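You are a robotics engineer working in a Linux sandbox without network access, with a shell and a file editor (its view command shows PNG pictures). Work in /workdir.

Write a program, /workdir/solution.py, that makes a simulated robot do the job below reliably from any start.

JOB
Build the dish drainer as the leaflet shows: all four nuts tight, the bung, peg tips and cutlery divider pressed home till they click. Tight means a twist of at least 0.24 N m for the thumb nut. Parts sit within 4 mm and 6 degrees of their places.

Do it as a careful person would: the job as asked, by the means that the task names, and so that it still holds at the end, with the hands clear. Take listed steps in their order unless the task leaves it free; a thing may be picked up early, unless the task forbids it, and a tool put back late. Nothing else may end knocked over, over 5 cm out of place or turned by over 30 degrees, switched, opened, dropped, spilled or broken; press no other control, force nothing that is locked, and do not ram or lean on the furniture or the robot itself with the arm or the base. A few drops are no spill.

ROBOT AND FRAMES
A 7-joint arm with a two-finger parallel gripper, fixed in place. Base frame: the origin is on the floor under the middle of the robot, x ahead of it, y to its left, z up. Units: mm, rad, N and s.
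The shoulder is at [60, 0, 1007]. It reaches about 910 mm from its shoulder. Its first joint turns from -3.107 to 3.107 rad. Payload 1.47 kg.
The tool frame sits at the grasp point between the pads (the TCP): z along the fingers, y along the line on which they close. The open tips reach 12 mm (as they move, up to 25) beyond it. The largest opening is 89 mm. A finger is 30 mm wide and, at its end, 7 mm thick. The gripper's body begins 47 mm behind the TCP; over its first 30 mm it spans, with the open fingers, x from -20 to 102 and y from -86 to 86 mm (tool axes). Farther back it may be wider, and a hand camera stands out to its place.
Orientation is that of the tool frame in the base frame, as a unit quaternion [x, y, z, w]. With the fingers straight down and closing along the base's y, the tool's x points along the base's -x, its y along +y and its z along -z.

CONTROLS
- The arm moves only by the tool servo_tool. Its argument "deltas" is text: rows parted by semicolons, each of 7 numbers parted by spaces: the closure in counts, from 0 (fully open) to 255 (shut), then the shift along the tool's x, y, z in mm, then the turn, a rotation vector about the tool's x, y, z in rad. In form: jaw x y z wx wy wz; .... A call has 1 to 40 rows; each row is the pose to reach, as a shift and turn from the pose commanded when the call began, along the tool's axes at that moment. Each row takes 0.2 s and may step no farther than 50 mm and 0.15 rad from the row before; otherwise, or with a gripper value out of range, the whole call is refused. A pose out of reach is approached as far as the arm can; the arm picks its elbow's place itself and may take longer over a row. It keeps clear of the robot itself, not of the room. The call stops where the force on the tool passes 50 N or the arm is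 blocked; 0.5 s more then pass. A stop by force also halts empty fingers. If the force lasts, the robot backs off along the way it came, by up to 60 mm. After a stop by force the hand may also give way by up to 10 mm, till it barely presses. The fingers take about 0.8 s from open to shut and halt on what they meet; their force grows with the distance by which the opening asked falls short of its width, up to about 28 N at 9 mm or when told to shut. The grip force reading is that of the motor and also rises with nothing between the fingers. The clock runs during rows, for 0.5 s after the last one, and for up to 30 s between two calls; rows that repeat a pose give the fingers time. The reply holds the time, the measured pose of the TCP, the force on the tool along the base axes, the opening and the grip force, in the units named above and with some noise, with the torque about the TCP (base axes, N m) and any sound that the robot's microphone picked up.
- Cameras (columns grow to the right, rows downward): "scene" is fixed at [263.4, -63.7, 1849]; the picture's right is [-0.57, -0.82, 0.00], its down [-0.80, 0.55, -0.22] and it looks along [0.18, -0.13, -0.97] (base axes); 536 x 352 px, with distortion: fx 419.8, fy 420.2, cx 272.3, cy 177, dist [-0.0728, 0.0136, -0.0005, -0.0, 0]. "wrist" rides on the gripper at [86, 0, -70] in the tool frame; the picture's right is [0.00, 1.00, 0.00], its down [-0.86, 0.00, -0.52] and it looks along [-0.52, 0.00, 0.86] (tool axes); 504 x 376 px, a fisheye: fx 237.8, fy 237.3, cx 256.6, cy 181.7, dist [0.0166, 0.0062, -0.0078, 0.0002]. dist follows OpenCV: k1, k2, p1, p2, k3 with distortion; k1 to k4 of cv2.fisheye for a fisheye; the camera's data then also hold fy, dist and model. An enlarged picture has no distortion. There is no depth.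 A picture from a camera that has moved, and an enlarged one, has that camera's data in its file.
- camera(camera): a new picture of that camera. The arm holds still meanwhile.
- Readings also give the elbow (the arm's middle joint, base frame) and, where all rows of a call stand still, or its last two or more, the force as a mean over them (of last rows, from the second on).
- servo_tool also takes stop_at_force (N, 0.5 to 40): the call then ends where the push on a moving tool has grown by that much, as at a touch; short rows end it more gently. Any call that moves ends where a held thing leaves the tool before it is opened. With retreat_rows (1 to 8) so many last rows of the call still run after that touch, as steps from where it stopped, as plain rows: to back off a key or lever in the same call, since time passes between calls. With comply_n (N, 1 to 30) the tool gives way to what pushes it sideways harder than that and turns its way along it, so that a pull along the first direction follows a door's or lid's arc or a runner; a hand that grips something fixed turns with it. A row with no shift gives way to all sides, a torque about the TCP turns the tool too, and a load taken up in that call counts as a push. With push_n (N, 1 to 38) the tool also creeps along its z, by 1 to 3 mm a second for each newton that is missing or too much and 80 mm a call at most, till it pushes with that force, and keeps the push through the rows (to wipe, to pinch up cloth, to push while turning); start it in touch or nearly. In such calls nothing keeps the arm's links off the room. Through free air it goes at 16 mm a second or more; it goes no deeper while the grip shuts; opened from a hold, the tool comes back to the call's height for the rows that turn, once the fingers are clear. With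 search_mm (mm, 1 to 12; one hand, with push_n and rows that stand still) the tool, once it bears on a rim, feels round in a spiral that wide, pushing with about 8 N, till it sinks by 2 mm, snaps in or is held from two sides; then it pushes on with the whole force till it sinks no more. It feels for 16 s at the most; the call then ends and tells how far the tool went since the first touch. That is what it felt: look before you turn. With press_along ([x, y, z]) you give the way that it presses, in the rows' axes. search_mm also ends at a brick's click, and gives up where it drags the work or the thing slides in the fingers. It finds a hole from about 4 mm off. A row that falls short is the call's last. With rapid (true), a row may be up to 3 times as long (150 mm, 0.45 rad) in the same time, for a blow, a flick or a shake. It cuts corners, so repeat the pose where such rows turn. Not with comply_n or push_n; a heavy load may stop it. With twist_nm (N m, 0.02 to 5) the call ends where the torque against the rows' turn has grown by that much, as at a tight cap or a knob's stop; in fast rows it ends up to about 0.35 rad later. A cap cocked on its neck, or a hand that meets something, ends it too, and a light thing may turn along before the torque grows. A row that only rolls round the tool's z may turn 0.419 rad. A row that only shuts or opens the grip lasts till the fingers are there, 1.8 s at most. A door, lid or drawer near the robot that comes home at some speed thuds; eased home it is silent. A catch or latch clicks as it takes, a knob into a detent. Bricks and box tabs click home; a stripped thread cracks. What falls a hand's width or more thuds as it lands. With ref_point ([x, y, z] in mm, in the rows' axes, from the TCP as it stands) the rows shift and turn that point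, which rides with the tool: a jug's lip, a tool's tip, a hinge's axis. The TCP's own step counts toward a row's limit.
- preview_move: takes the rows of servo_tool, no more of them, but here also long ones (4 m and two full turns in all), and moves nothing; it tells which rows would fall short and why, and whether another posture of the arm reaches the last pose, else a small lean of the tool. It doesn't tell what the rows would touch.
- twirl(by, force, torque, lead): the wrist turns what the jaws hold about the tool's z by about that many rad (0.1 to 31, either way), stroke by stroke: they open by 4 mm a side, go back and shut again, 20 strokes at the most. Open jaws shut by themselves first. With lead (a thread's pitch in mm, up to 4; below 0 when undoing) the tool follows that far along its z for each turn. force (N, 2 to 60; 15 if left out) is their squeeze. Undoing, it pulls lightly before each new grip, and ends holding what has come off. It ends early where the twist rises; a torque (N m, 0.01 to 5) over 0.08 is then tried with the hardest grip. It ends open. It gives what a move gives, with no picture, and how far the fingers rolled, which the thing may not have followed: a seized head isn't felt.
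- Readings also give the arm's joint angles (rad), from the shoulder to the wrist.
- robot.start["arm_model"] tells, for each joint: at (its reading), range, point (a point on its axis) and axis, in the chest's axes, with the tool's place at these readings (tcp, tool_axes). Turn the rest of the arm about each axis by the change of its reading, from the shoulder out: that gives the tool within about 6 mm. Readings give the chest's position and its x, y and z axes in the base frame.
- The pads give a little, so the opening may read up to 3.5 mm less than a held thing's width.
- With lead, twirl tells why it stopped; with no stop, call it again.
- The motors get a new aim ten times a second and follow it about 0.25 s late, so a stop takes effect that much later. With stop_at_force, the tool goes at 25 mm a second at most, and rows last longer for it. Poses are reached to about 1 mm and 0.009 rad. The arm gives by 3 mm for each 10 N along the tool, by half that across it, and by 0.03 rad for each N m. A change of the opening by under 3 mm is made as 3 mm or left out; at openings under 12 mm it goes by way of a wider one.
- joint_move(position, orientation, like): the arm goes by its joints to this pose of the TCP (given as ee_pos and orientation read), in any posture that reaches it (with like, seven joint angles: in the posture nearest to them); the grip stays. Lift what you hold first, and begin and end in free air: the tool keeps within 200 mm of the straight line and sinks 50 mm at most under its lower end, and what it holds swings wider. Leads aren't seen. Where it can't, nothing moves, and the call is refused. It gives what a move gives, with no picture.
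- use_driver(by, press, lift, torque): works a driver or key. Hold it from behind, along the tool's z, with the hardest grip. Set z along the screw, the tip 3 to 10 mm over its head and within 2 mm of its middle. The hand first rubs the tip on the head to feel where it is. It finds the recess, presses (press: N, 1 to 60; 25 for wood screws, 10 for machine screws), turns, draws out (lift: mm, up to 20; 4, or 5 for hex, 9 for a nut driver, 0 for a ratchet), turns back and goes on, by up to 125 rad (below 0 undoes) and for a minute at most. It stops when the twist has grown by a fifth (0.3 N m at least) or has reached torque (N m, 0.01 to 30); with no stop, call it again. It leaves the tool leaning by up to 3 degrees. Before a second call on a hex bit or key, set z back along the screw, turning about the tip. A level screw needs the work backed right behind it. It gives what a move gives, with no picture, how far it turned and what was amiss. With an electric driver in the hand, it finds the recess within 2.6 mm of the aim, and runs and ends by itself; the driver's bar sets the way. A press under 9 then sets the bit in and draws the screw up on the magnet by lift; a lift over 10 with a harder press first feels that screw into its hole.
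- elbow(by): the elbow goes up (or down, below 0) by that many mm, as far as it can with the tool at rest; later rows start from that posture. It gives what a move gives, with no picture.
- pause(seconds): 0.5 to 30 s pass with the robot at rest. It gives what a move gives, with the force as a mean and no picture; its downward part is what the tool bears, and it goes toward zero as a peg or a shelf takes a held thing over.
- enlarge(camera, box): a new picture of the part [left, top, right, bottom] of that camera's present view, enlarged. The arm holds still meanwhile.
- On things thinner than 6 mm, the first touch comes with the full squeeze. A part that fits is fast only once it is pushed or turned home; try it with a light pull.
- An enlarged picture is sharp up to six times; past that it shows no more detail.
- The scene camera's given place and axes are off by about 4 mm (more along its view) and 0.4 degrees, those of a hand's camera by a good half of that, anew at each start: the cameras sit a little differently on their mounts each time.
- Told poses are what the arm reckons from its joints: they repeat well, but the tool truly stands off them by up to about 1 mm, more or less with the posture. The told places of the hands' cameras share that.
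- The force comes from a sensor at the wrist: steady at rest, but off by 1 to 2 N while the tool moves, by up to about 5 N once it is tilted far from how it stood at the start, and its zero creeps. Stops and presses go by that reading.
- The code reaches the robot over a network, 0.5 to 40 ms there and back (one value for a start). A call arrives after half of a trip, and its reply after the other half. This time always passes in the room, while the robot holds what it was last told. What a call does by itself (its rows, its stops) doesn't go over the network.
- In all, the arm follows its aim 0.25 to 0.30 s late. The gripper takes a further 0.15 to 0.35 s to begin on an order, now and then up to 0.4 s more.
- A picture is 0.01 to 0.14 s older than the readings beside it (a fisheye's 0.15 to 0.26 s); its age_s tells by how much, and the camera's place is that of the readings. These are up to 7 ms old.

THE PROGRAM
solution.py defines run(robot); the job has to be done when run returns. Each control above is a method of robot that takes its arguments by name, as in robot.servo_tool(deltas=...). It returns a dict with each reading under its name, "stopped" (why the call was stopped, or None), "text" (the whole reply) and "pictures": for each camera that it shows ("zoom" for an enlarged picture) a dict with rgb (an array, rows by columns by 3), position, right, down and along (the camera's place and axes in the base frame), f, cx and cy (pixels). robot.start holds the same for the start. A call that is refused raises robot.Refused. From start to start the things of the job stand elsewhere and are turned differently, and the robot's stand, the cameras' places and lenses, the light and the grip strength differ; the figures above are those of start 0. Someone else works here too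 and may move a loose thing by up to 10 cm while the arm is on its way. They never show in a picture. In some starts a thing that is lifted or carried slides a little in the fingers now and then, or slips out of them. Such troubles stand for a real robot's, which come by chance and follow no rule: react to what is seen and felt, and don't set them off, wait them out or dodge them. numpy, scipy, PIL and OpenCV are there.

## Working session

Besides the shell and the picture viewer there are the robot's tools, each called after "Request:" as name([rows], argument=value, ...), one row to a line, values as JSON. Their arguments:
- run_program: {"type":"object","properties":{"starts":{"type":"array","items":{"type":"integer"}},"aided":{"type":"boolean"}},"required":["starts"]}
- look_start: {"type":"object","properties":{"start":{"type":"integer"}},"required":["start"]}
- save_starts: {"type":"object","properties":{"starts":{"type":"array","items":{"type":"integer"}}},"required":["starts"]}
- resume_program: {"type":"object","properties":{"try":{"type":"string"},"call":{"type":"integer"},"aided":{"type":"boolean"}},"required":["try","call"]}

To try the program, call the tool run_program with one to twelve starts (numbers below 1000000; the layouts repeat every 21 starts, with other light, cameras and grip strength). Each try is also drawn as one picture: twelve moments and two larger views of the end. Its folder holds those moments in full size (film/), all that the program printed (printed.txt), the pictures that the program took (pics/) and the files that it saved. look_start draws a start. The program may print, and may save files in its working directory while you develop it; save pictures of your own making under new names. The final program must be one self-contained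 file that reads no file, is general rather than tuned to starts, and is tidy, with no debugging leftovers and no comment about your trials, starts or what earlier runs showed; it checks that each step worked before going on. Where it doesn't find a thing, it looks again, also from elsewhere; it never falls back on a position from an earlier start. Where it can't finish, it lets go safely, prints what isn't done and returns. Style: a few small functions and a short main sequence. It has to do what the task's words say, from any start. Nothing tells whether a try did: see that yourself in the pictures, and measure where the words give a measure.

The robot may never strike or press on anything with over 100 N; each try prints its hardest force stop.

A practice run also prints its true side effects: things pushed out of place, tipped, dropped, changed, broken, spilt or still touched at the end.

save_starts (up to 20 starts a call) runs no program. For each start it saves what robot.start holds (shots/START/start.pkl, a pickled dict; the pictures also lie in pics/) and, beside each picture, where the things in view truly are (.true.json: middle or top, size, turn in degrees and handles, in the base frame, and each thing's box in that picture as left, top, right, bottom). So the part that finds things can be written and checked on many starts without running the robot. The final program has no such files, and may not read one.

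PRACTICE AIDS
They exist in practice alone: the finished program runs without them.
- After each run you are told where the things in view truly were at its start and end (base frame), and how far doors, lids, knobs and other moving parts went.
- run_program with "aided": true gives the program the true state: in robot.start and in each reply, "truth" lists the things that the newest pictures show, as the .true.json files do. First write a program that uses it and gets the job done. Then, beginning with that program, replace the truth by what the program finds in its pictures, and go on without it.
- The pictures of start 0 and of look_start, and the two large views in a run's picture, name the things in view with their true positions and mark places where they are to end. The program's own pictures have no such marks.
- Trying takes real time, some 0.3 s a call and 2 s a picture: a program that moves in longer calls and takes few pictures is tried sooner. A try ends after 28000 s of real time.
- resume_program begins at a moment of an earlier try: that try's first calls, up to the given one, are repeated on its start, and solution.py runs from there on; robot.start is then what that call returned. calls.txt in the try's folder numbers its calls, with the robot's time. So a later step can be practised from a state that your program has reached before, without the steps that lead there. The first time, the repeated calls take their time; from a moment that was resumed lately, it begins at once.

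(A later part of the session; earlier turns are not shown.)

```bash
cd /workdir; cat src/a_geom.py src/b_view.py
```

```text
"""Builds the dish drainer: bung, rails, nuts, hoops, pegs, peg tips, cup and divider."""
import copy
import itertools
import re
from dataclasses import dataclass

import cv2
import numpy as np
from numpy.linalg import inv
from scipy.ndimage import maximum_filter1d
from scipy.optimize import least_squares
from scipy.spatial import cKDTree
from scipy.spatial.transform import Rotation

# ---------------------------------------------------------------- poses (4 x 4, mm and rad)

UP = np.array([0.0, 0.0, 1.0])
SAME = np.eye(4)


def first(entry):
    return entry[0]


def unit(v):
    return v / (np.linalg.norm(v, axis=-1, keepdims=True) + 1e-12)


def wrap(angle, period=2 * np.pi):
    return (angle + period / 2) % period - period / 2


def frame(axes, origin):
    pose = np.eye(4)
    pose[:3, :3], pose[:3, 3] = axes, origin
    return pose


def shift(x=0.0, y=0.0, z=0.0):
    return frame(np.eye(3), (x, y, z))


def turn(x=0.0, y=0.0, z=0.0):
    return frame(Rotation.from_rotvec([x, y, z]).as_matrix(), 0)


def from_twist(twist):
    return frame(Rotation.from_rotvec(twist[3:]).as_matrix(), twist[:3])


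def to_twist(pose):
    return np.r_[pose[:3, 3], Rotation.from_matrix(pose[:3, :3]).as_rotvec()]


def apply(pose, points):
    return np.asarray(points, float) @ pose[:3, :3].T + pose[:3, 3]


def heading(pose):
    return np.arctan2(pose[1, 0], pose[0, 0])


def lean(pose):
    return np.arccos(np.clip(pose[2, 2], -1, 1))


def apart(a, b):
    """Level distance between two poses."""
    return np.linalg.norm(a[:2, 3] - b[:2, 3])


def differ(a, b, distance, angle):
    twist = np.abs(to_twist(inv(a) @ b))
    return twist[:3].max() > distance or twist[3:].max() > angle


def upright(pose, height):
    """The pose stood up straight about its point at this height."""
    return shift(*apply(pose, (0, 0, height))) @ turn(z=heading(pose)) @ shift(z=-height)


def along(corners, step):
    """Evenly spaced points on a polyline, with their directions."""
    corners = np.asarray(corners, float)
    run = np.r_[0, np.cumsum(np.linalg.norm(np.diff(corners, axis=0), axis=1))]
    count = max(2, int(run[-1] / step))
    at = (np.arange(count) + 0.5) * run[-1] / count
    piece = np.clip(np.searchsorted(run, at) - 1, 0, len(corners) - 2)
    way = unit(corners[piece + 1] - corners[piece])
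    return corners[piece] + way * (at - run[piece])[:, None], way


def circle(radius, z, step, centre=(0, 0)):
    angle = np.linspace(0, 2 * np.pi, max(12, int(2 * np.pi * radius / step)), endpoint=False)
    c, s = np.cos(angle), np.sin(angle)
    return np.c_[centre[0] + radius * c, centre[1] + radius * s, 0 * c + z], np.c_[-s, c, 0 * c]


def joined(curves):
    return tuple(np.concatenate(part) for part in zip(*curves))


# ---------------------------------------------------------------- solids and their outlines

class Solid:
    """A body that lies within the box from low to high."""

    def hides(self, eye, points):
        """Which points it hides from the eye."""
        ray = unit(eye - points) + 1e-9
        a, b = (self.low - points) / ray, (self.high - points) / ray
        enter = np.maximum(np.minimum(a, b).max(1), 0.6)
        leave = np.minimum(np.maximum(a, b).min(1), np.linalg.norm(eye - points, axis=1))
        hidden = enter < leave
        if hidden.any():
            stages = enter[hidden, None] + (leave - enter)[hidden, None] * np.linspace(0, 1, 48) ** 1.5
            hidden[hidden] = self.inside(points[hidden, None] + ray[hidden, None] * stages[..., None]).any(1)
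        return hidden


class Turned(Solid):
    """A solid of revolution about z, from an anticlockwise outline of (radius, z) corners."""

    def __init__(self, *profile):
        self.profile = np.array(profile, float)
        side = unit(np.roll(self.profile, -1, axis=0) - self.profile)
        self.normals = np.c_[side[:, 1], -side[:, 0]]
        radius, top = self.profile.max(0)
        self.low, self.high = np.array([-radius, -radius, self.profile[:, 1].min()]), np.array([radius, radius, top])
        cells = np.round((self.profile - [0, self.low[2] - 1]) * 10).astype(np.int32)
        section = cv2.fillPoly(np.zeros(cells.max(0)[::-1] + 10, np.uint8), [cells], 1)
        self.section = cv2.erode(section, np.ones((5, 5), np.uint8)) > 0

    def inside(self, p):
        rows, cols = self.section.shape
        row = np.clip((p[..., 2] - self.low[2] + 1) * 10 + 0.5, 0, rows - 1).astype(int)
        col = np.clip(np.hypot(p[..., 0], p[..., 1]) * 10 + 0.5, 0, cols - 1).astype(int)
        return self.section[row, col]

    def cloud(self):
        rings = np.r_[self.profile, along(self.profile, 10)[0]]
        return np.vstack([circle(r, z, 6)[0] for r, z in rings])

    def outline(self, eye, step):
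        curves, out, azimuth = [], np.hypot(eye[0], eye[1]), np.arctan2(eye[1], eye[0])
        for i, (r, z) in enumerate(self.profile):
            before, after = self.normals[i - 1], self.normals[i]
            if r > 0:
                points, ways = circle(r, z, step)
                toward = points[:, :2] @ eye[:2] / r - r
                faces = [n[0] * toward + n[1] * (eye[2] - z) > 0 for n in (before, after)]
                sharp = before[0] * after[1] - before[1] * after[0] > 0.4
                keep = faces[0] | faces[1] if sharp else faces[0] ^ faces[1]
                curves.append((points[keep], ways[keep]))
            ends = np.array([(r, z), self.profile[(i + 1) % len(self.profile)]])
            graze = after[0] * r + after[1] * (z - eye[2])
            if after[0] > 0.1 and abs(graze) < after[0] * out:
                for angle in azimuth + np.array([-1, 1]) * np.arccos(graze / (after[0] * out)):
                    line = np.c_[np.outer(ends[:, 0], [np.cos(angle), np.sin(angle)]), ends[:, 1]]
                    curves.append(along(line, step))
        return joined(curves)


class Block(Solid):
    """A box between two corners, with upright bores of (x, radius) on its middle line."""

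    def __init__(self, a, b, bores=()):
        self.low, self.high, self.bores = np.minimum(a, b).astype(float), np.maximum(a, b).astype(float), bores

    def inside(self, p):
        return ((p > self.low + 0.2) & (p < self.high - 0.2)).all(-1)

    def distance(self, p):
        """How far points lie outside the box; below 0 inside."""
        beyond = np.maximum(self.low - p, p - self.high)
        return np.linalg.norm(np.maximum(beyond, 0), axis=1) + np.minimum(beyond.max(1), 0)

    def cloud(self):
        lines = [np.linspace(a, b, 2 + int((b - a) / 10)) for a, b in zip(self.low[:2], self.high[:2])]
        return np.stack(np.meshgrid(*lines, [self.low[2], self.high[2]]), -1).reshape(-1, 3)

    def outline(self, eye, step):
        corners = np.array(list(itertools.product(*zip(self.low, self.high))))
        edges = [along([a, b], step) for a, b in itertools.combinations(corners, 2) if np.count_nonzero(a != b) == 1]
        face = self.high[2] if eye[2] > self.low[2] else self.low[2]
        return joined(edges + [circle(r, face, step / 3, (x, 0)) for x, r in self.bores])


class Wire(Solid):
    """A round wire along a polyline."""

    def __init__(self, path, radius):
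        self.path, self.radius = np.array(path, float), radius
        self.low, self.high = self.path.min(0) - radius, self.path.max(0) + radius
        self.core = cKDTree(along(path, radius / 4)[0])

    def inside(self, p):
        return np.isfinite(self.core.query(p, distance_upper_bound=self.radius - 0.2)[0])

    def cloud(self):
        points = along(self.path, 8)[0]
        return np.vstack([points + self.radius * way for way in np.r_[np.eye(3), -np.eye(3)[:2]]])

    def outline(self, eye, step):
        points, ways = along(self.path, step)
        across = np.cross(ways, unit(points - eye))
        clear = np.linalg.norm(across, axis=1) > 0.1
        points, ways, across = points[clear], ways[clear], unit(across[clear]) * self.radius
        return joined([(points + across, ways), (points - across, ways)])


class Rim(Wire):
    """The rounded upper edge of a tray, anticlockwise; its far sides stand out against the blue table."""

    def hides(self, eye, points):
        return np.zeros(len(points), bool)

    def outline(self, eye, step):
        points, ways = along(self.path, 0.7 * step)
        far = (np.cross(ways, UP) * (points - eye)).sum(1) > 0
        return (points + self.radius * unit(np.cross(points - eye, ways)))[far], ways[far]


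class Shape:
    """Solids at their poses, with the spacing of their outlines' points."""

    def __init__(self, solids, step):
        self.solids = [entry if isinstance(entry, tuple) else (entry, SAME) for entry in solids]
        self.step = step
        self.cloud = np.vstack([apply(at, solid.cloud()) for solid, at in self.solids])

    def placed(self, pose):
        return [(solid, pose @ at) for solid, at in self.solids]

    def outline(self, eye):
        """The points of its edges as seen from eye, hidden ones too; their directions; which are on a rim."""
        curves = [(solid, at) + solid.outline(apply(inv(at), eye), self.step) for solid, at in self.solids]
        return joined([(apply(at, points), ways @ at[:3, :3].T, np.full(len(points), isinstance(solid, Rim)))
                       for solid, at, points, ways in curves])


# ---------------------------------------------------------------- pictures and fitting

TONES = np.float32([[1 / 3, 1 / 3, 1 / 3], [0.8, 0, -0.8], [-0.6, 1.2, -0.6]])  # brightness and two hues


class View:
    """A picture with its camera's pose, and the placed solids that block its sight."""

    def __init__(self, picture, pose, covers=()):
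        self.rgb, self.pose, self.eye, self.covers = picture["rgb"], pose, pose[:3, 3], list(covers)
        self.focal = np.array([picture["f"], picture.get("fy", picture["f"])])
        self.lens = np.r_[picture["dist"][::-1], 1] if picture.get("model") == "fisheye" else None
        self.centre = np.array([picture["cx"], picture["cy"]]) - (0 if self.lens is None else 0.5)
        self.size = np.array(self.rgb.shape[1::-1])
        self.cache = {}

    def behind(self, covers):
        view = copy.copy(self)
        view.covers = self.covers + list(covers)
        return view

    def reduced(self, factor):
        view = copy.copy(self)
        view.rgb = cv2.resize(self.rgb, None, fx=factor, fy=factor, interpolation=cv2.INTER_AREA)
        view.focal, view.centre = self.focal * factor, (self.centre + 0.5) * factor - 0.5
        view.size, view.cache = np.array(view.rgb.shape[1::-1]), {}
        return view

    def project(self, points):
        p = apply(inv(self.pose), points)
        out = np.hypot(p[..., :1], p[..., 1:2]) + 1e-9
        if self.lens is None:
            r = np.minimum(out / np.maximum(p[..., 2:], 1e-3), 50)
        else:
            angle = np.arctan2(out, p[..., 2:])
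            r = angle * np.polyval(self.lens, np.minimum(angle, 1.3) ** 2)
        return p[..., :2] / out * r * self.focal + self.centre

    def shows(self, points, margin=3):
        """Which points lie in the picture and are not covered."""
        points = np.atleast_2d(points)
        pixels = self.project(points)
        seen = ((pixels >= margin) & (pixels < self.size - 1 - margin)).all(1)
        if self.lens is not None:
            seen &= np.linalg.norm(pixels - self.centre, axis=1) < self.size[0] / 2 - 6
        for solid, at in self.covers:
            seen[seen] = ~solid.hides(apply(inv(at), self.eye), apply(inv(at), points[seen]))
        return seen

    def scale(self, point):
        """Pixels per mm at a point."""
        across = unit(np.cross(point - self.eye, self.pose[:3, 1]))
        return float(np.linalg.norm(self.project(point + across) - self.project(point)))

    def smooth(self, blur):
        if blur not in self.cache:
            self.cache[blur] = cv2.GaussianBlur(self.rgb.astype(np.float32), (0, 0), blur) + 12
        return self.cache[blur]

    def edges(self, blur):
        """Edge directions as doubled angles; length 1 at a clear edge, 0 where there is none."""
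        if ("edges", blur) not in self.cache:
            dy, dx = np.gradient(np.log(self.smooth(blur)) @ TONES.T * blur, axis=(0, 1))
            power = (dx * dx + dy * dy).sum(2)
            floor = 0.012 ** 2 + 2 * np.median(power)
            self.cache["edges", blur] = ((dx + 1j * dy) ** 2).sum(2) / (power + floor)
        return self.cache["edges", blur]


def told_pose(picture):
    axes = np.array([picture["right"], picture["down"], picture["along"]]).T
    return frame(Rotation.from_matrix(axes).as_matrix(), picture["position"])


def sample(image, pixels):
    pixels = pixels.astype(np.float32)
    return cv2.remap(image, pixels[..., 0], pixels[..., 1], cv2.INTER_LINEAR, borderMode=cv2.BORDER_REPLICATE)


def seen_outline(view, shape, pose):
    outline = shape.outline(apply(inv(pose), view.eye))
    seen = view.behind(shape.placed(pose)).shows(apply(pose, outline[0]))
    return [column[seen] for column in outline]


def drawn(view, pose, points, ways):
    """Where outline points fall in a picture, and the outline's normals there."""
    pixels = view.project(apply(pose, points))
    way = unit(view.project(apply(pose, points + 0.1 * ways)) - pixels)
    return pixels, np.c_[way[:, 1], -way[:, 0]]


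def agreement(view, pixels, normals, blur):
    """How well an outline lies on the picture's edges: 1 at best."""
    at = np.round(pixels).astype(int)
    inside = ((at >= 0) & (at < view.size)).all(-1)
    at = np.clip(at, 0, view.size - 1)
    doubled = (normals[:, 0] - 1j * normals[:, 1]) ** 2
    return ((view.edges(blur)[at[..., 1], at[..., 0]] * doubled).real * inside).mean(-1)


def match(views, shape, pose):
    """How well the shape at this pose agrees with the pictures: about 0.7 if it is there, 0 if not."""
    total, count = 0.0, 0
    for view in views:
        points, ways, _ = seen_outline(view, shape, pose)
        if len(points):
            total += len(points) * agreement(view, *drawn(view, pose, points, ways), 1.4)
            count += len(points)
    return total / max(count, 30)


def slide(view, shape, pose, reach, plane):
    """The best score and pose within reach (mm) of a pose, moving along the one or two rows of plane."""
    points, ways, _ = seen_outline(view, shape, pose)
    if len(points) < 12:
        return -1.0, pose
    thin = slice(None, None, 1 + len(points) // 400)
    pixels, normals = drawn(view, pose, points[thin], ways[thin])
    gain = np.array([view.project(apply(pose, points[thin]) + axis) - pixels for axis in plane])
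    scale = np.median(np.linalg.norm(gain, axis=2).max(0))
    pace = float(np.clip(np.round(reach * scale / 20), 1, 4))
    count = np.ceil(reach * scale / pace)
    line = np.arange(-count, count + 1) * pace / scale
    moves = np.stack(np.meshgrid(*[line] * len(plane)), -1).reshape(-1, len(plane))
    moves = moves[np.linalg.norm(moves, axis=1) <= reach]
    scores = agreement(view, pixels + np.tensordot(moves, gain, 1), normals, 1.0 + 0.5 * pace)
    return scores.max(), shift(*(moves[scores.argmax()] @ plane)) @ pose


def nearest_edges(view, pixels, normals, rim, span):
    """For each outline pixel: how far along its normal an edge lies, and how clear it is (0 to 1)."""
    line = np.arange(-span - 1, span + 1.01, 0.5)
    colours = sample(view.smooth(1.0), pixels[:, None] + normals[:, None] * line[:, None])
    tones = colours / colours.mean(1, keepdims=True) @ TONES.T
    change = tones[:, 2:] - tones[:, :-2]
    reddening = colours[:, 2:] - colours[:, :-2]
    reddening = (reddening[..., 0] - 0.75 * reddening[..., 2]) / colours.mean((1, 2))[:, None]
    slope = np.where(rim[:, None], np.maximum(reddening - 0.03, 0), np.linalg.norm(change, axis=2))
    left, mid, right = slope[:, :-2], slope[:, 1:-1], slope[:, 2:]
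    clear = mid ** 2 / (mid ** 2 + 0.025 ** 2) * ((mid >= left) & (mid > right))
    best = np.arange(len(mid)), (clear * np.exp(-(line[2:-2] / span) ** 2)).argmax(1)
    bend = np.minimum((left - 2 * mid + right)[best], -1e-6)
    return line[2:-2][best[1]] + np.clip(0.25 * (left - right)[best] / bend, -0.25, 0.25), clear[best]


def refine(views, shape, pose, expected, spread, about, spans=(8, 6, 5, 4, 3, 2.5, 2, 2)):
    """Pulls a pose onto the pictures' edges. It may differ from `expected` by about `spread`
    (three shifts and three turns, in the frame `about`)."""
    spread = np.maximum(spread, 1e-5)
    twist = to_twist(inv(about) @ pose @ inv(expected) @ about)
    for k, span in enumerate(spans):
        if k % 3 == 0:
            outlines = [[view] + seen_outline(view, shape, pose) for view in views]
        rows, gaps, weights = [], [], []
        for view, points, ways, rim in outlines:
            if len(points) < 6:
                continue
            pixels, normals = drawn(view, pose, points, ways)
            gap, clear = nearest_edges(view, pixels, normals, rim, span)
            places = apply(pose, points)
            gain = np.stack([((view.project(places + 0.1 * axis) - pixels) * normals).sum(1) * 10
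                             for axis in about[:3, :3].T], 1)
            rows.append(np.c_[gain, np.cross(apply(inv(about), places) - twist[:3], gain)])
            gaps.append(gap)
            weights.append(clear * np.where(rim, 3, 1))
        if not rows:
            break
        rows, gaps, weights = np.vstack(rows), np.concatenate(gaps), np.concatenate(weights)
        weights *= 60 / max(len(gaps), 60)
        step = np.zeros(6)
        for _ in range(4):
            weight = weights / (1 + ((gaps - rows @ step) / (0.35 * span)) ** 2)
            step = np.linalg.solve(rows.T @ (rows * weight[:, None]) + np.diag(spread ** -2.0),
                                   rows.T @ (gaps * weight) - twist / spread ** 2)
        twist = twist + step
        pose = about @ from_twist(twist) @ inv(about) @ expected
    return pose


def fit(views, shape, expected, spread, reach, about=None, guesses=None, plane=np.eye(3)[:2]):
    """The score and pose of a shape near where it is expected: each guess is slid over the first
    picture, and the best are refined on all."""
    about = expected if about is None else about
    slid = [slide(views[0], shape, guess, reach, plane) for guess in guesses or [expected]]
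    slid.sort(key=first, reverse=True)
    poses = [refine(views, shape, pose, expected, spread, about) for _, pose in slid[:2]]
    return max(((match(views, shape, pose), pose) for pose in poses), key=first)
```

```bash
cd /workdir; cat src/c_kit.py src/d_spot.py src/e_arm.py
```

```text
# ---------------------------------------------------------------- the kit (z from each thing's underside)

@dataclass(eq=False)
class Kind:
    name: str
    shape: Shape
    marks: list  # (tone, points, weight): where its colour is to be seen, and where not
    period: float = 0.0  # the turn after which it looks the same; 0 if it is round
    width: float = 0.0  # where it is gripped
    tips: float = 0.0  # the height of the fingertips on it
    grip: float = 0.0  # the height at which the pads bear on it

    @property
    def tone(self):
        return self.marks[0][0]

    @property
    def top(self):
        return self.shape.cloud[:, 2].max()

    @property
    def middle(self):
        """The middle of its coloured part."""
        return shift(z=self.grip if self is HOOP else self.top / 2)

    @property
    def size(self):
        return np.linalg.norm(apply(inv(self.middle), self.shape.cloud), axis=1).max()

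    @property
    def long(self):
        return self.period == np.pi

    def resting(self, pose, level):
        """The pose, raised or lowered until the thing touches a level."""
        return shift(z=level - apply(pose, self.shape.cloud)[:, 2].min()) @ pose


def rounded(x, y, radius, z):
    """A rectangle with round corners, from its half sides."""
    angle = (np.linspace(0, 1, 7) + np.arange(4)[:, None]).ravel() * np.pi / 2
    corner = np.repeat([(1, 1), (-1, 1), (-1, -1), (1, -1)], 7, axis=0) * (x - radius, y - radius)
    path = np.c_[corner + radius * np.c_[np.cos(angle), np.sin(angle)], 0 * angle + z]
    return np.r_[path, path[:1]]


def patch(tone, z, inner, outer):
    """Marks for a colour that is seen on one loop (half sides and corner radius) and not on a wider one."""
    return [(tone, along(rounded(*loop, z), 4)[0], weight) for loop, weight in ((inner, 1.0), (outer, -1.0))]


def strip(tone, left, right, y, z, weight):
    return tone, along([(left, y, z), (right, y, z)], 4)[0], weight


def tube(bore, mouth, outer, top):
    return Turned((bore, FLOOR), (outer, FLOOR), (outer, top), (mouth, top), (bore, top - mouth + bore))


def hoop_shape():
    bend = np.linspace(0, np.pi / 2, 8)
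    corner = np.c_[23 + 22 * np.cos(bend), 0 * bend, 73 + 22 * np.sin(bend)]
    wire = Wire(np.r_[[(45, 0, 14)], corner, [(19, 0, 95)]], 2.9)
    foot = Turned((0, 0), (2.5, 0), (3.5, 1), (3.5, 14), (0, 14))
    sleeve = Turned((0, -19), (4.6, -19), (6.1, -17), (6.1, 17), (4.6, 19), (0, 19))
    return Shape([wire, (wire, turn(z=np.pi)), (foot, shift(45)), (foot, shift(-45)),
                  (sleeve, shift(z=95) @ turn(y=np.pi / 2))], 1.5)


FLOOR = 13.0
STUDS = [(x, y) for y in (12, -78) for x in (-120, 120)]
SOCKETS = [(x, 75) for x in (-118, -46, 26)]
RING, DRAIN = (106, 75), (18, -33)
HOLES = (-72, -36, 0, 36, 72)
STUD = Turned((0, FLOOR), (4, FLOOR), (4, 39.5), (3, 42), (0, 42))
STUD_END = Turned((0, 0), (4, 0), (4, 8.5), (3, 11), (0, 11))
RING_TUBE, DRAIN_TUBE, SOCKET_TUBE = tube(29.3, 31.4, 33.5, 22), tube(8.7, 10.3, 15, 20), tube(7.3, 8.9, 13, 35)
BAR = Block((-21.4, -1.5, 2), (21.4, 1.5, 16))

BASE = Kind("base", Shape([Rim(rounded(153.2, 113.2, 14.7, 18.2), 1.8), (RING_TUBE, shift(*RING)),
                           (DRAIN_TUBE, shift(*DRAIN))] + [(STUD, shift(*at)) for at in STUDS]
                          + [(SOCKET_TUBE, shift(*at)) for at in SOCKETS], 1.5),
            patch("white", 18, (145, 105, 10), (165, 125, 20)), np.pi)
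LEAFLET = Kind("leaflet", Shape([(Block((-210, 0, -1), (210, 300, 1)), turn(x=np.pi / 3))], 6),
               [strip("white", -200, 200, 0.58 * z, z, 0.3) for z in (12, 80, 150)]
               + [strip("table", -200, 200, -10, 0, 0.5), strip("table", -200, 200, 46, 80, -0.5)]
               + [strip("white", x, x + 20, 0.58 * z, z, -0.15) for x in (-240, 220) for z in (12, 80)], 2 * np.pi)
HOLDER = Kind("holder", Shape([Block((-95, -95, 0), (95, 95, 20))], 3),
              patch("brown", 20, (87, 87, 4), (106, 106, 4)), np.pi / 2)
BUNG = Kind("bung", Shape([Turned((0, 0), (7.25, 0), (8.5, 1.5), (8.5, 6), (13, 6), (13, 9), (6, 9), (7.5, 24), (6, 26),
                                  (0, 26))], 0.8),
            patch("black", 12, (7, 7, 7), (23, 23, 23)), width=15, tips=10, grip=20)
RAIL = Kind("rail", Shape([Block((-135, -12, 0), (135, 12, 18), [(x, 4) for x in HOLES + (-120, 120)])], 3),
            patch("bamboo", 16, (128, 7, 2), (146, 22, 2)), np.pi, width=24, tips=3.5, grip=11)
NUT = Kind("nut", Shape([Turned((5.7, 0), (8.8, 0), (8.8, 4.2), (12.85, 4.2), (12.85, 16.1), (4.2, 16.1),
                                (4.2, 1.5))], 0.8),
           patch("amber", 14, (8.5, 8.5, 8.5), (22, 22, 22)), width=25.7, tips=3.5, grip=11.5)
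HOOP = Kind("hoop", hoop_shape(), [strip("teal", -15, 15, 0, 95, 1)], np.pi, width=12.2, tips=72, grip=95)
PEG = Kind("peg", Shape([Turned((0, 0), (6, 0), (7, 1), (7, 105), (5, 105), (5, 113.5), (3.7, 115), (0, 115))], 1),
           patch("bamboo", 110, (3, 3, 3), (15, 15, 15)), width=14, tips=78, grip=86)
TIP = Kind("tip", Shape([Turned((0, 10), (5, 10), (5, 0), (10.4, 0), (10.4, 10.5), (9.4, 16.8), (5.5, 20.9),
                                (0, 20.9))], 0.8),
           patch("teal", 12, (6, 6, 6), (21, 21, 21)), width=21, tips=2.5, grip=10.5)
CUP = Kind("cup", Shape([Turned((0, 0), (28.3, 0), (28.3, 100), (25.7, 100), (25.7, 3), (0, 3))], 2),
           patch("teal", 98, (25, 25, 25), (38, 38, 38)) + [("teal", circle(22, 4, 4)[0], 0.3)],
           width=56.6, tips=68, grip=76)
DIVIDER = Kind("divider", Shape([Turned((21.4, 0), (24.5, 0), (24.5, 6.7), (29, 6.7), (29, 16.8), (21.4, 16.8)),
                                 BAR, (BAR, turn(z=np.pi / 2))], 1.5),
               patch("white", 15, (25, 25, 25), (39, 39, 39)), np.pi / 2, width=58, tips=7, grip=12)

LOOSE = (RAIL, CUP, DIVIDER, NUT, BUNG, TIP)  # what lies on the table, the largest first
SLOTS = [(HOOP, shift(x, -25, 4) @ turn(z=np.pi / 2)) for x in HOLES] + [(PEG, shift(x, 75, 4)) for x in (-60, 0, 60)]


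@dataclass(eq=False)
class Step:
    kind: Kind
    seat: np.ndarray  # in the base's frame
    host: Shape  # what the part goes onto, in the seat's frame
    entry: float  # the height over the seat at which it can first meet its host
    entered: float  # below this height it has found its way in


def host(solids, z, step=0.8):
    return Shape([(solid, shift(z=z) @ at) for solid, at in Shape(solids, step).solids], step)


RAIL_PAIR = [(Block((-135, -12, 0), (135, 12, 18), [(0, 4)]), shift(x) @ turn(z=np.pi / 2)) for x in (-45, 45)]
PLAN = ([Step(BUNG, shift(*DRAIN, 14), host([DRAIN_TUBE], -14), 6, 4.5)]
        + [Step(RAIL, shift(0, y, FLOOR), None, 29, 4) for y in (12, -78)]
        + [Step(NUT, shift(*at, 31), host([STUD_END], 0), 11, 7) for at in STUDS]
        + [Step(HOOP, shift(x, -33, FLOOR) @ turn(z=np.pi / 2), host(RAIL_PAIR, 0, 2), 18, 4) for x in HOLES]
        + [Step(PEG, shift(*at, FLOOR), host([SOCKET_TUBE], -FLOOR), 22, 4) for at in SOCKETS]
        + [Step(TIP, shift(*at, 118), host(PEG.shape.solids, -105), 10, 8.5) for at in SOCKETS]
        + [Step(CUP, shift(*RING, FLOOR), host([RING_TUBE], -FLOOR, 1.5), 9, 3.5),
           Step(DIVIDER, shift(*RING, 106.3), host(CUP.shape.solids, -93.3, 1.5), 6.7, 4)])
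CLICKING = (BUNG, TIP, DIVIDER)


# ---------------------------------------------------------------- spotting things by their colours

# Log brightness, redness and greenness against the table's own.
PALETTE = {"table": (-0.1, 0.05, 0), "black": (-1.0, 0.5, 0), "amber": (-0.35, 1.75, 0.36), "white": (0.5, 0.58, 0.02),
           "bamboo": (0.14, 1.1, 0.09), "brown": (-0.46, 1.23, 0.05), "teal": (-0.45, -0.4, 0.42)}
CELL = 4.0
# Poses of a thing that only its edges tell apart.
LOOKALIKES = {BASE: [SAME, turn(z=np.pi)], RAIL: [shift(x) for x in (-36, 0, 36)],
              HOOP: [turn(x=0.05 * k) for k in range(-3, 4)], DIVIDER: [turn(z=0.2 * k) for k in range(-3, 5)]}


def tones_of(view):
    """For each pixel, the number of its colour in the palette; one more for shade, -1 where the view is covered."""
    logs = np.log(cv2.GaussianBlur(view.rgb.astype(np.float32), (0, 0), 0.8) + 4)
    blue = np.where(logs.mean(2) > 3, logs[..., 2] - logs[..., 0], -1)
    relative = logs - np.median(logs[blue > np.percentile(blue, 92)], axis=0)
    colours = relative @ np.array([(1 / 3, 1 / 3, 1 / 3), (1, 0, -1), (-0.5, 1, -0.5)]).T
    tones = np.argmin([np.linalg.norm((colours - tone) * (0.6, 1, 2), axis=2) for tone in PALETTE.values()], axis=0)
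    tones = tones.astype(np.int16)
    light = (40 * logs.mean(2)).astype(np.uint8)
    shaded = (tones == list(PALETTE).index("black")) & (light > cv2.medianBlur(light, 51) - 16.0)
    tones[shaded] = len(PALETTE)
    for solid, at in view.covers:
        cv2.fillConvexPoly(tones, cv2.convexHull(view.project(apply(at, solid.cloud())).astype(np.int32)), -1)
    rows, cols = np.indices(tones.shape)
    tones[np.hypot(cols - view.centre[0], rows - view.centre[1]) > view.size[0] / 2 - 6] = -1
    return tones


class Survey:
    """The colours that some views show over a square of the table, height by height."""

    def __init__(self, views, middle, radius):
        self.views, self.tones, self.layers = views, [tones_of(view) for view in views], {}
        line = np.arange(-radius, radius + 1, CELL)
        self.cells = np.stack(np.broadcast_arrays(line[None], line[:, None], 0.0), -1) + middle
        self.table = cv2.erode(np.uint8(self.layer("table", 0) > 0.6), np.ones((4, 4), np.uint8))
        if self.table.any():
            cv2.fillConvexPoly(self.table, cv2.convexHull(cv2.findNonZero(self.table)), 1)

    def layer(self, tone, z):
        """The share of the views that show this colour at this height; steep views count most."""
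        if (tone, z) not in self.layers:
            points = self.cells + z * UP
            seen = np.array([cv2.remap(tones, view.project(points).astype(np.float32), None, cv2.INTER_NEAREST,
                                       borderValue=-1) for view, tones in zip(self.views, self.tones)])
            weights = np.array([unit(view.eye - points)[..., 2] ** 6 for view in self.views]) * (seen >= 0)
            share = (weights * (seen == list(PALETTE).index(tone))).sum(0) / (weights.sum(0) + 1e-3)
            self.layers[tone, z] = share.astype(np.float32)
        return self.layers[tone, z]

    def scores(self, marks, yaw):
        total = 0
        for tone, points, weight in marks:
            cells = np.round(apply(turn(z=yaw), points)[:, 1::-1] / CELL).astype(int)
            half = np.abs(cells).max()
            kernel = np.zeros((2 * half + 1, 2 * half + 1), np.float32)
            np.add.at(kernel, tuple((cells + half).T), weight / len(cells))
            total += cv2.filter2D(self.layer(tone, points[0, 2]), -1, kernel, borderType=cv2.BORDER_CONSTANT)
        return total

    def peaks(self, kind, count, yaws):
        """The poses that suit a kind's marks best, with their scores."""
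        maps = np.array([cv2.GaussianBlur(self.scores(kind.marks, yaw), (0, 0), 0.7) for yaw in yaws])
        best, found = maps.max(0) * self.table, []
        while len(found) < count and best.max() > 0.3:
            row, col = np.unravel_index(best.argmax(), best.shape)
            pose = shift(*self.cells[row, col]) @ turn(z=yaws[maps[:, row, col].argmax()])
            found.append((best[row, col], pose))
            extent = np.abs(kind.shape.cloud[:, :2]).max(0)
            best[(np.abs(apply(inv(pose), self.cells)[..., :2]) < extent * 1.5).all(-1)] = 0
        return found

    def patches(self, kind):
        """The middles of all patches of a kind's colour."""
        share = np.max([self.layer(kind.tone, z) for z in np.arange(8, kind.top + 20, 12)], axis=0) * self.table
        solid = cv2.erode(np.uint8(share > 0.7), np.ones((2, 2), np.uint8))
        middles = cv2.connectedComponentsWithStats(solid)[3][1:]
        return [shift(*self.cells[0, 0]) @ shift(*CELL * middle) for middle in middles]

    def find(self, kind, count=1, yaws=None):
        """Poses at which both the colours and the edges suit a kind, the best first."""
        if yaws is None:
            yaws = np.arange(0, kind.period, 0.075) if kind.shape.cloud[:, 0].max() > 50 else [0.0]
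        found = []
        for colour, pose in self.peaks(kind, count + 2, yaws):
            views = sorted(self.views, key=lambda view: -view.shows(apply(pose, kind.shape.cloud[::5])).mean()
                           * view.scale(pose[:3, 3]))[:2]
            spread = (10, 10, 0, 0, 0, 0.1 * bool(kind.period))
            score, pose = max((fit(views, kind.shape, pose @ other, spread, 10)
                               for other in LOOKALIKES.get(kind, [SAME])), key=first)
            if score > 0.25 and score + colour > 0.85 and all(apart(pose, other) > 10 for _, other in found):
                found.append((score + colour, pose))
        return [pose for _, pose in sorted(found, key=first, reverse=True)[:count]]


# ---------------------------------------------------------------- the arm

SHOULDER = np.array([60.0, 0.0, 1007.0])
WIDEST = 88.8
PALM = [Block((-38, -65, -130), (38, 65, -62)), Block((0, -42, -62), (38, 42, -49))]
CAMERA = Block((20, -18, -250), (108, 18, -60))


class Trouble(Exception):
    """A step did not work."""


def tips_beyond(width):
    """How far the fingertips lie beyond the TCP at an opening."""
    return np.interp(width, [0, 14, 26, 61, 89], [24.5, 25, 25, 21, 12])


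def hand_blocks(width):
    """The fingers, knuckles and palm in the tool frame."""
    tip, inner = tips_beyond(width), width / 2
    parts = [(15, 7, tip - 50, tip), (10, 14, tip - 50, tip - 8), (20, 42, -85, tip - 46)]
    return [Block((-x, side * inner, low), (x, side * (inner + thick), high))
            for side in (1, -1) for x, thick, low, high in parts] + PALM


def downward(yaw, pitch=0.0, roll=0.0):
    """Fingers down, the camera's side toward yaw; a pitch leans the fingers toward that side."""
    return turn(z=yaw) @ turn(x=np.pi) @ turn(y=pitch) @ turn(x=roll)


def bearing(point):
    return np.arctan2(point[1] - SHOULDER[1], point[0] - SHOULDER[0])


def to_polar(tool):
    """A tool pose as bearing, radius, height, the wrist's turn, and its lean."""
    azimuth, yaw = bearing(tool[:3, 3]), heading(tool)
    return np.r_[azimuth, apart(tool, shift(*SHOULDER)), tool[2, 3], wrap(azimuth - yaw),
                 to_twist(inv(downward(yaw)) @ tool)[3:]]


def from_polar(polar):
    azimuth, radius, z, wrist = polar[:4]
    place = shift(SHOULDER[0] + radius * np.cos(azimuth), SHOULDER[1] + radius * np.sin(azimuth), z)
    return place @ downward(azimuth - wrist) @ turn(*polar[4:])


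def wrist_of(tool):
    """The arm's last two bends for a pose: behind the hand, and at the end of the forearm."""
    flange, axis = apply(tool, (0, 0, -247)), tool[:3, 2]
    inward = SHOULDER - flange
    return flange, flange + 76 * unit(inward - axis * (inward @ axis))


def forearm(tool):
    """Points on the middle line of the wrist and the forearm, which are about 55 mm thick round it."""
    flange, wrist = wrist_of(tool)
    return np.r_[[apply(tool, (0, 0, -170)), flange],
                 wrist + np.outer((0, 70, 140, 210), unit(SHOULDER + 200 * UP - wrist))]


def stretch(tool):
    """The distance from shoulder to wrist that a pose needs; the arm has 140 to 650 mm."""
    return np.linalg.norm(wrist_of(tool)[1] - SHOULDER)


def recline(tool):
    """How far the upper arm leans back for a pose; beyond 0.75 rad the arm meets the robot's body."""
    wrist, needed = wrist_of(tool)[1] - SHOULDER, stretch(tool)
    corner = np.arccos(np.clip((298 ** 2 + needed ** 2 - 351 ** 2) / (2 * 298 * needed), -1, 1))
    return np.arcsin(wrist[2] / needed) + corner - 1.394


def within_reach(tool, limit=625):
    """The pose, moved toward or away from the robot as far as it takes to be reached."""
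    polar = to_polar(tool)
    while recline(from_polar(polar)) > 0.68 or stretch(from_polar(polar)) < 153:
        polar[1] += 5
    while stretch(from_polar(polar)) > limit and polar[1] > 300:
        polar[1] -= 5
    return from_polar(polar)


def polar_change(start, goal, wrist):
    """Where a move begins, and its change, which keeps the wrist off its stop."""
    begin = to_polar(start)
    begin[3] = wrist + wrap(begin[3] - wrist)
    return begin, to_polar(goal) - begin


def arc(start, goal, wrist, pace=42.0):
    """Poses from start to goal that swing round the robot."""
    begin, change = polar_change(start, goal, wrist)
    length = np.linalg.norm([change[0] * (begin[1] + max(change[1], 0)), change[1], change[2]])
    angle = np.linalg.norm(np.r_[change[0] - change[3], change[4:]])
    count = int(np.ceil(max(length / pace, angle / 0.125, 0.01)))
    return [within_reach(from_polar(begin + change * share), 640) for share in np.arange(1, count + 1) / count]


def route(start, corners, goal, wrist, pace):
    """Poses from start to goal that pass over some corners."""
    begin, change = polar_change(start, goal, wrist)
    path = np.array([start[:3, 3], *corners, goal[:3, 3]])[:, :2]
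    run = np.r_[0, np.cumsum(np.linalg.norm(np.diff(path, axis=0), axis=1) + 0.01)]
    poses = []
    for share in np.linspace(0, 1, 2 + int((run[-1] + 100 * np.linalg.norm(change[3:])) / pace)):
        place = shift(*(np.interp(share * run[-1], run, column) for column in path.T))
        poses.append(from_polar(np.r_[bearing(place[:3, 3]), apart(place, shift(*SHOULDER)),
                                      (begin + change * share)[2:]]))
    return poses


def straight(start, goal, pace):
    """Poses that lead straight from start to goal, by pace mm at most."""
    twist = to_twist(inv(start) @ goal)
    count = int(np.ceil(max(np.linalg.norm(twist[:3]) / pace, np.linalg.norm(twist[3:]) / 0.12, 0.01)))
    return [start @ from_twist(twist * (i + 1) / count) for i in range(count)]


def descent(height, goal):
    """Poses from a height straight down to a goal, as nearly over it as the arm reaches."""
    drop = height - goal[2, 3]
    return [within_reach(shift(z=z) @ goal, 640) for z in np.linspace(drop, 0, 2 + int(abs(drop) / 28))[1:-1]] + [goal]


class Arm:
    """The robot, with its latest readings and the place of its hand camera."""

    def __init__(self, robot):
        self.robot, self.now, self.jaw, self.still = robot, robot.start, 0, True
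        self.lens = robot.start["pictures"]["wrist"]
        self.told_mount = self.mount = inv(self.tool) @ told_pose(self.lens)
        self.sounds = []
        self.aim = self.tool  # the pose last commanded, which the tool only reaches to about 1 mm

    @property
    def tool(self):
        return frame(Rotation.from_quat(self.now["orientation"]).as_matrix(), self.now["ee_pos"])

    @property
    def width(self):
        return self.now["grip_width"]

    @property
    def fingertips(self):
        return self.tool @ shift(z=tips_beyond(self.width))

    @property
    def joints(self):
        return self.now["joint angles"]

    def call(self, name, **arguments):
        try:
            self.now = getattr(self.robot, name)(**arguments)
        except self.robot.Refused as reason:
            raise Trouble(f"{name} was refused: {reason}") from reason
        self.still = name == "pause"
        self.sounds += re.findall(r"heard: (\w+)", self.now["text"])
        astray = name != "servo_tool" and differ(self.aim, self.tool, 2, 0.015)
        if self.halted or astray or "push_n" in arguments:
            self.aim = self.tool
        elif self.still:
            self.aim = self.aim @ from_twist(0.3 * to_twist(inv(self.aim) @ self.tool))
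        return self.now

    @property
    def halted(self):
        return bool(self.now["stopped"]) or "out of reach" in self.now["text"]

    def rest(self):
        if not self.still:
            self.call("pause", seconds=0.5)

    def aim_jaw(self, width):
        self.jaw = int(np.clip(round((WIDEST - width) / 0.349), 0, 255)) if width else 255

    def rows(self, twists, **options):
        """Runs rows from the pose last commanded; False if the arm stopped or fell short."""
        deltas = ";".join(f"{self.jaw} " + " ".join(f"{value:.4f}" for value in twist) for twist in twists)
        self.aim = self.aim @ from_twist(twists[-1])
        self.call("servo_tool", deltas=deltas, **options)
        return not self.halted

    def follow(self, poses, **options):
        return all(self.rows([to_twist(inv(self.aim) @ pose) for pose in poses[i:i + 40]], **options)
                   for i in range(0, len(poses), 40))

    def move(self, goal, pace=40.0, **options):
        return self.follow(straight(self.aim, goal, pace), **options)

    def settle(self, goal):
        """Goes to a pose and takes out what is left, in the steps of 1 mm and half a degree that the arm makes."""
        self.move(goal)
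        off = np.round(goal[:2, 3] - self.tool[:2, 3])
        spin = np.radians(0.5 * np.round(np.degrees(wrap(heading(goal) - heading(self.tool))) / 0.5))
        if (off.any() or spin) and not self.halted:
            self.move(frame((turn(z=spin) @ goal)[:3, :3], goal[:3, 3] + np.r_[off, 0]))

    def lift(self, height, pace=40.0, **options):
        return self.move(shift(z=height) @ self.aim, pace, **options)

    def roll(self, angle, pace=0.41, lead=0.0, **options):
        """Turns the hand about its own axis, following a thread of this lead."""
        count = max(1, int(np.ceil(abs(angle) / pace)))
        twist = np.array([0, 0, lead * angle / (2 * np.pi), 0, 0, angle])
        return self.rows([twist * (i + 1) / count for i in range(count)], **options)

    def grip(self, width):
        self.aim_jaw(width)
        self.rows([np.zeros(6)])

    def view(self, picture):
        tool = self.tool
        error = tool @ self.mount @ inv(tool @ self.told_mount)
        pose = frame(error[:3, :3] @ told_pose(picture)[:3, :3], (tool @ self.mount)[:3, 3])
        return View(picture, pose, [(block, tool) for block in hand_blocks(self.width)])

    def look(self):
        self.rest()
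        return self.view(self.robot.camera(camera="wrist")["pictures"]["wrist"])

    def zoom(self, points, margin=8.0):
        """An enlarged picture of some points and of margin mm round them."""
        self.rest()
        whole = View(self.lens, self.tool @ self.mount)
        pixels = np.clip(whole.project(points), 0, whole.size)
        low, high = pixels.min(0), pixels.max(0)
        side = int(np.clip((high - low).max() + 2 * margin * whole.scale(points.mean(0)), 84, 300))
        corner = np.clip((low + high - side) / 2, 0, whole.size - side).astype(int)
        box = [int(value) for value in np.r_[corner, corner + side]]
        return self.view(self.robot.enlarge(camera="wrist", box=box)["pictures"]["zoom"])
```

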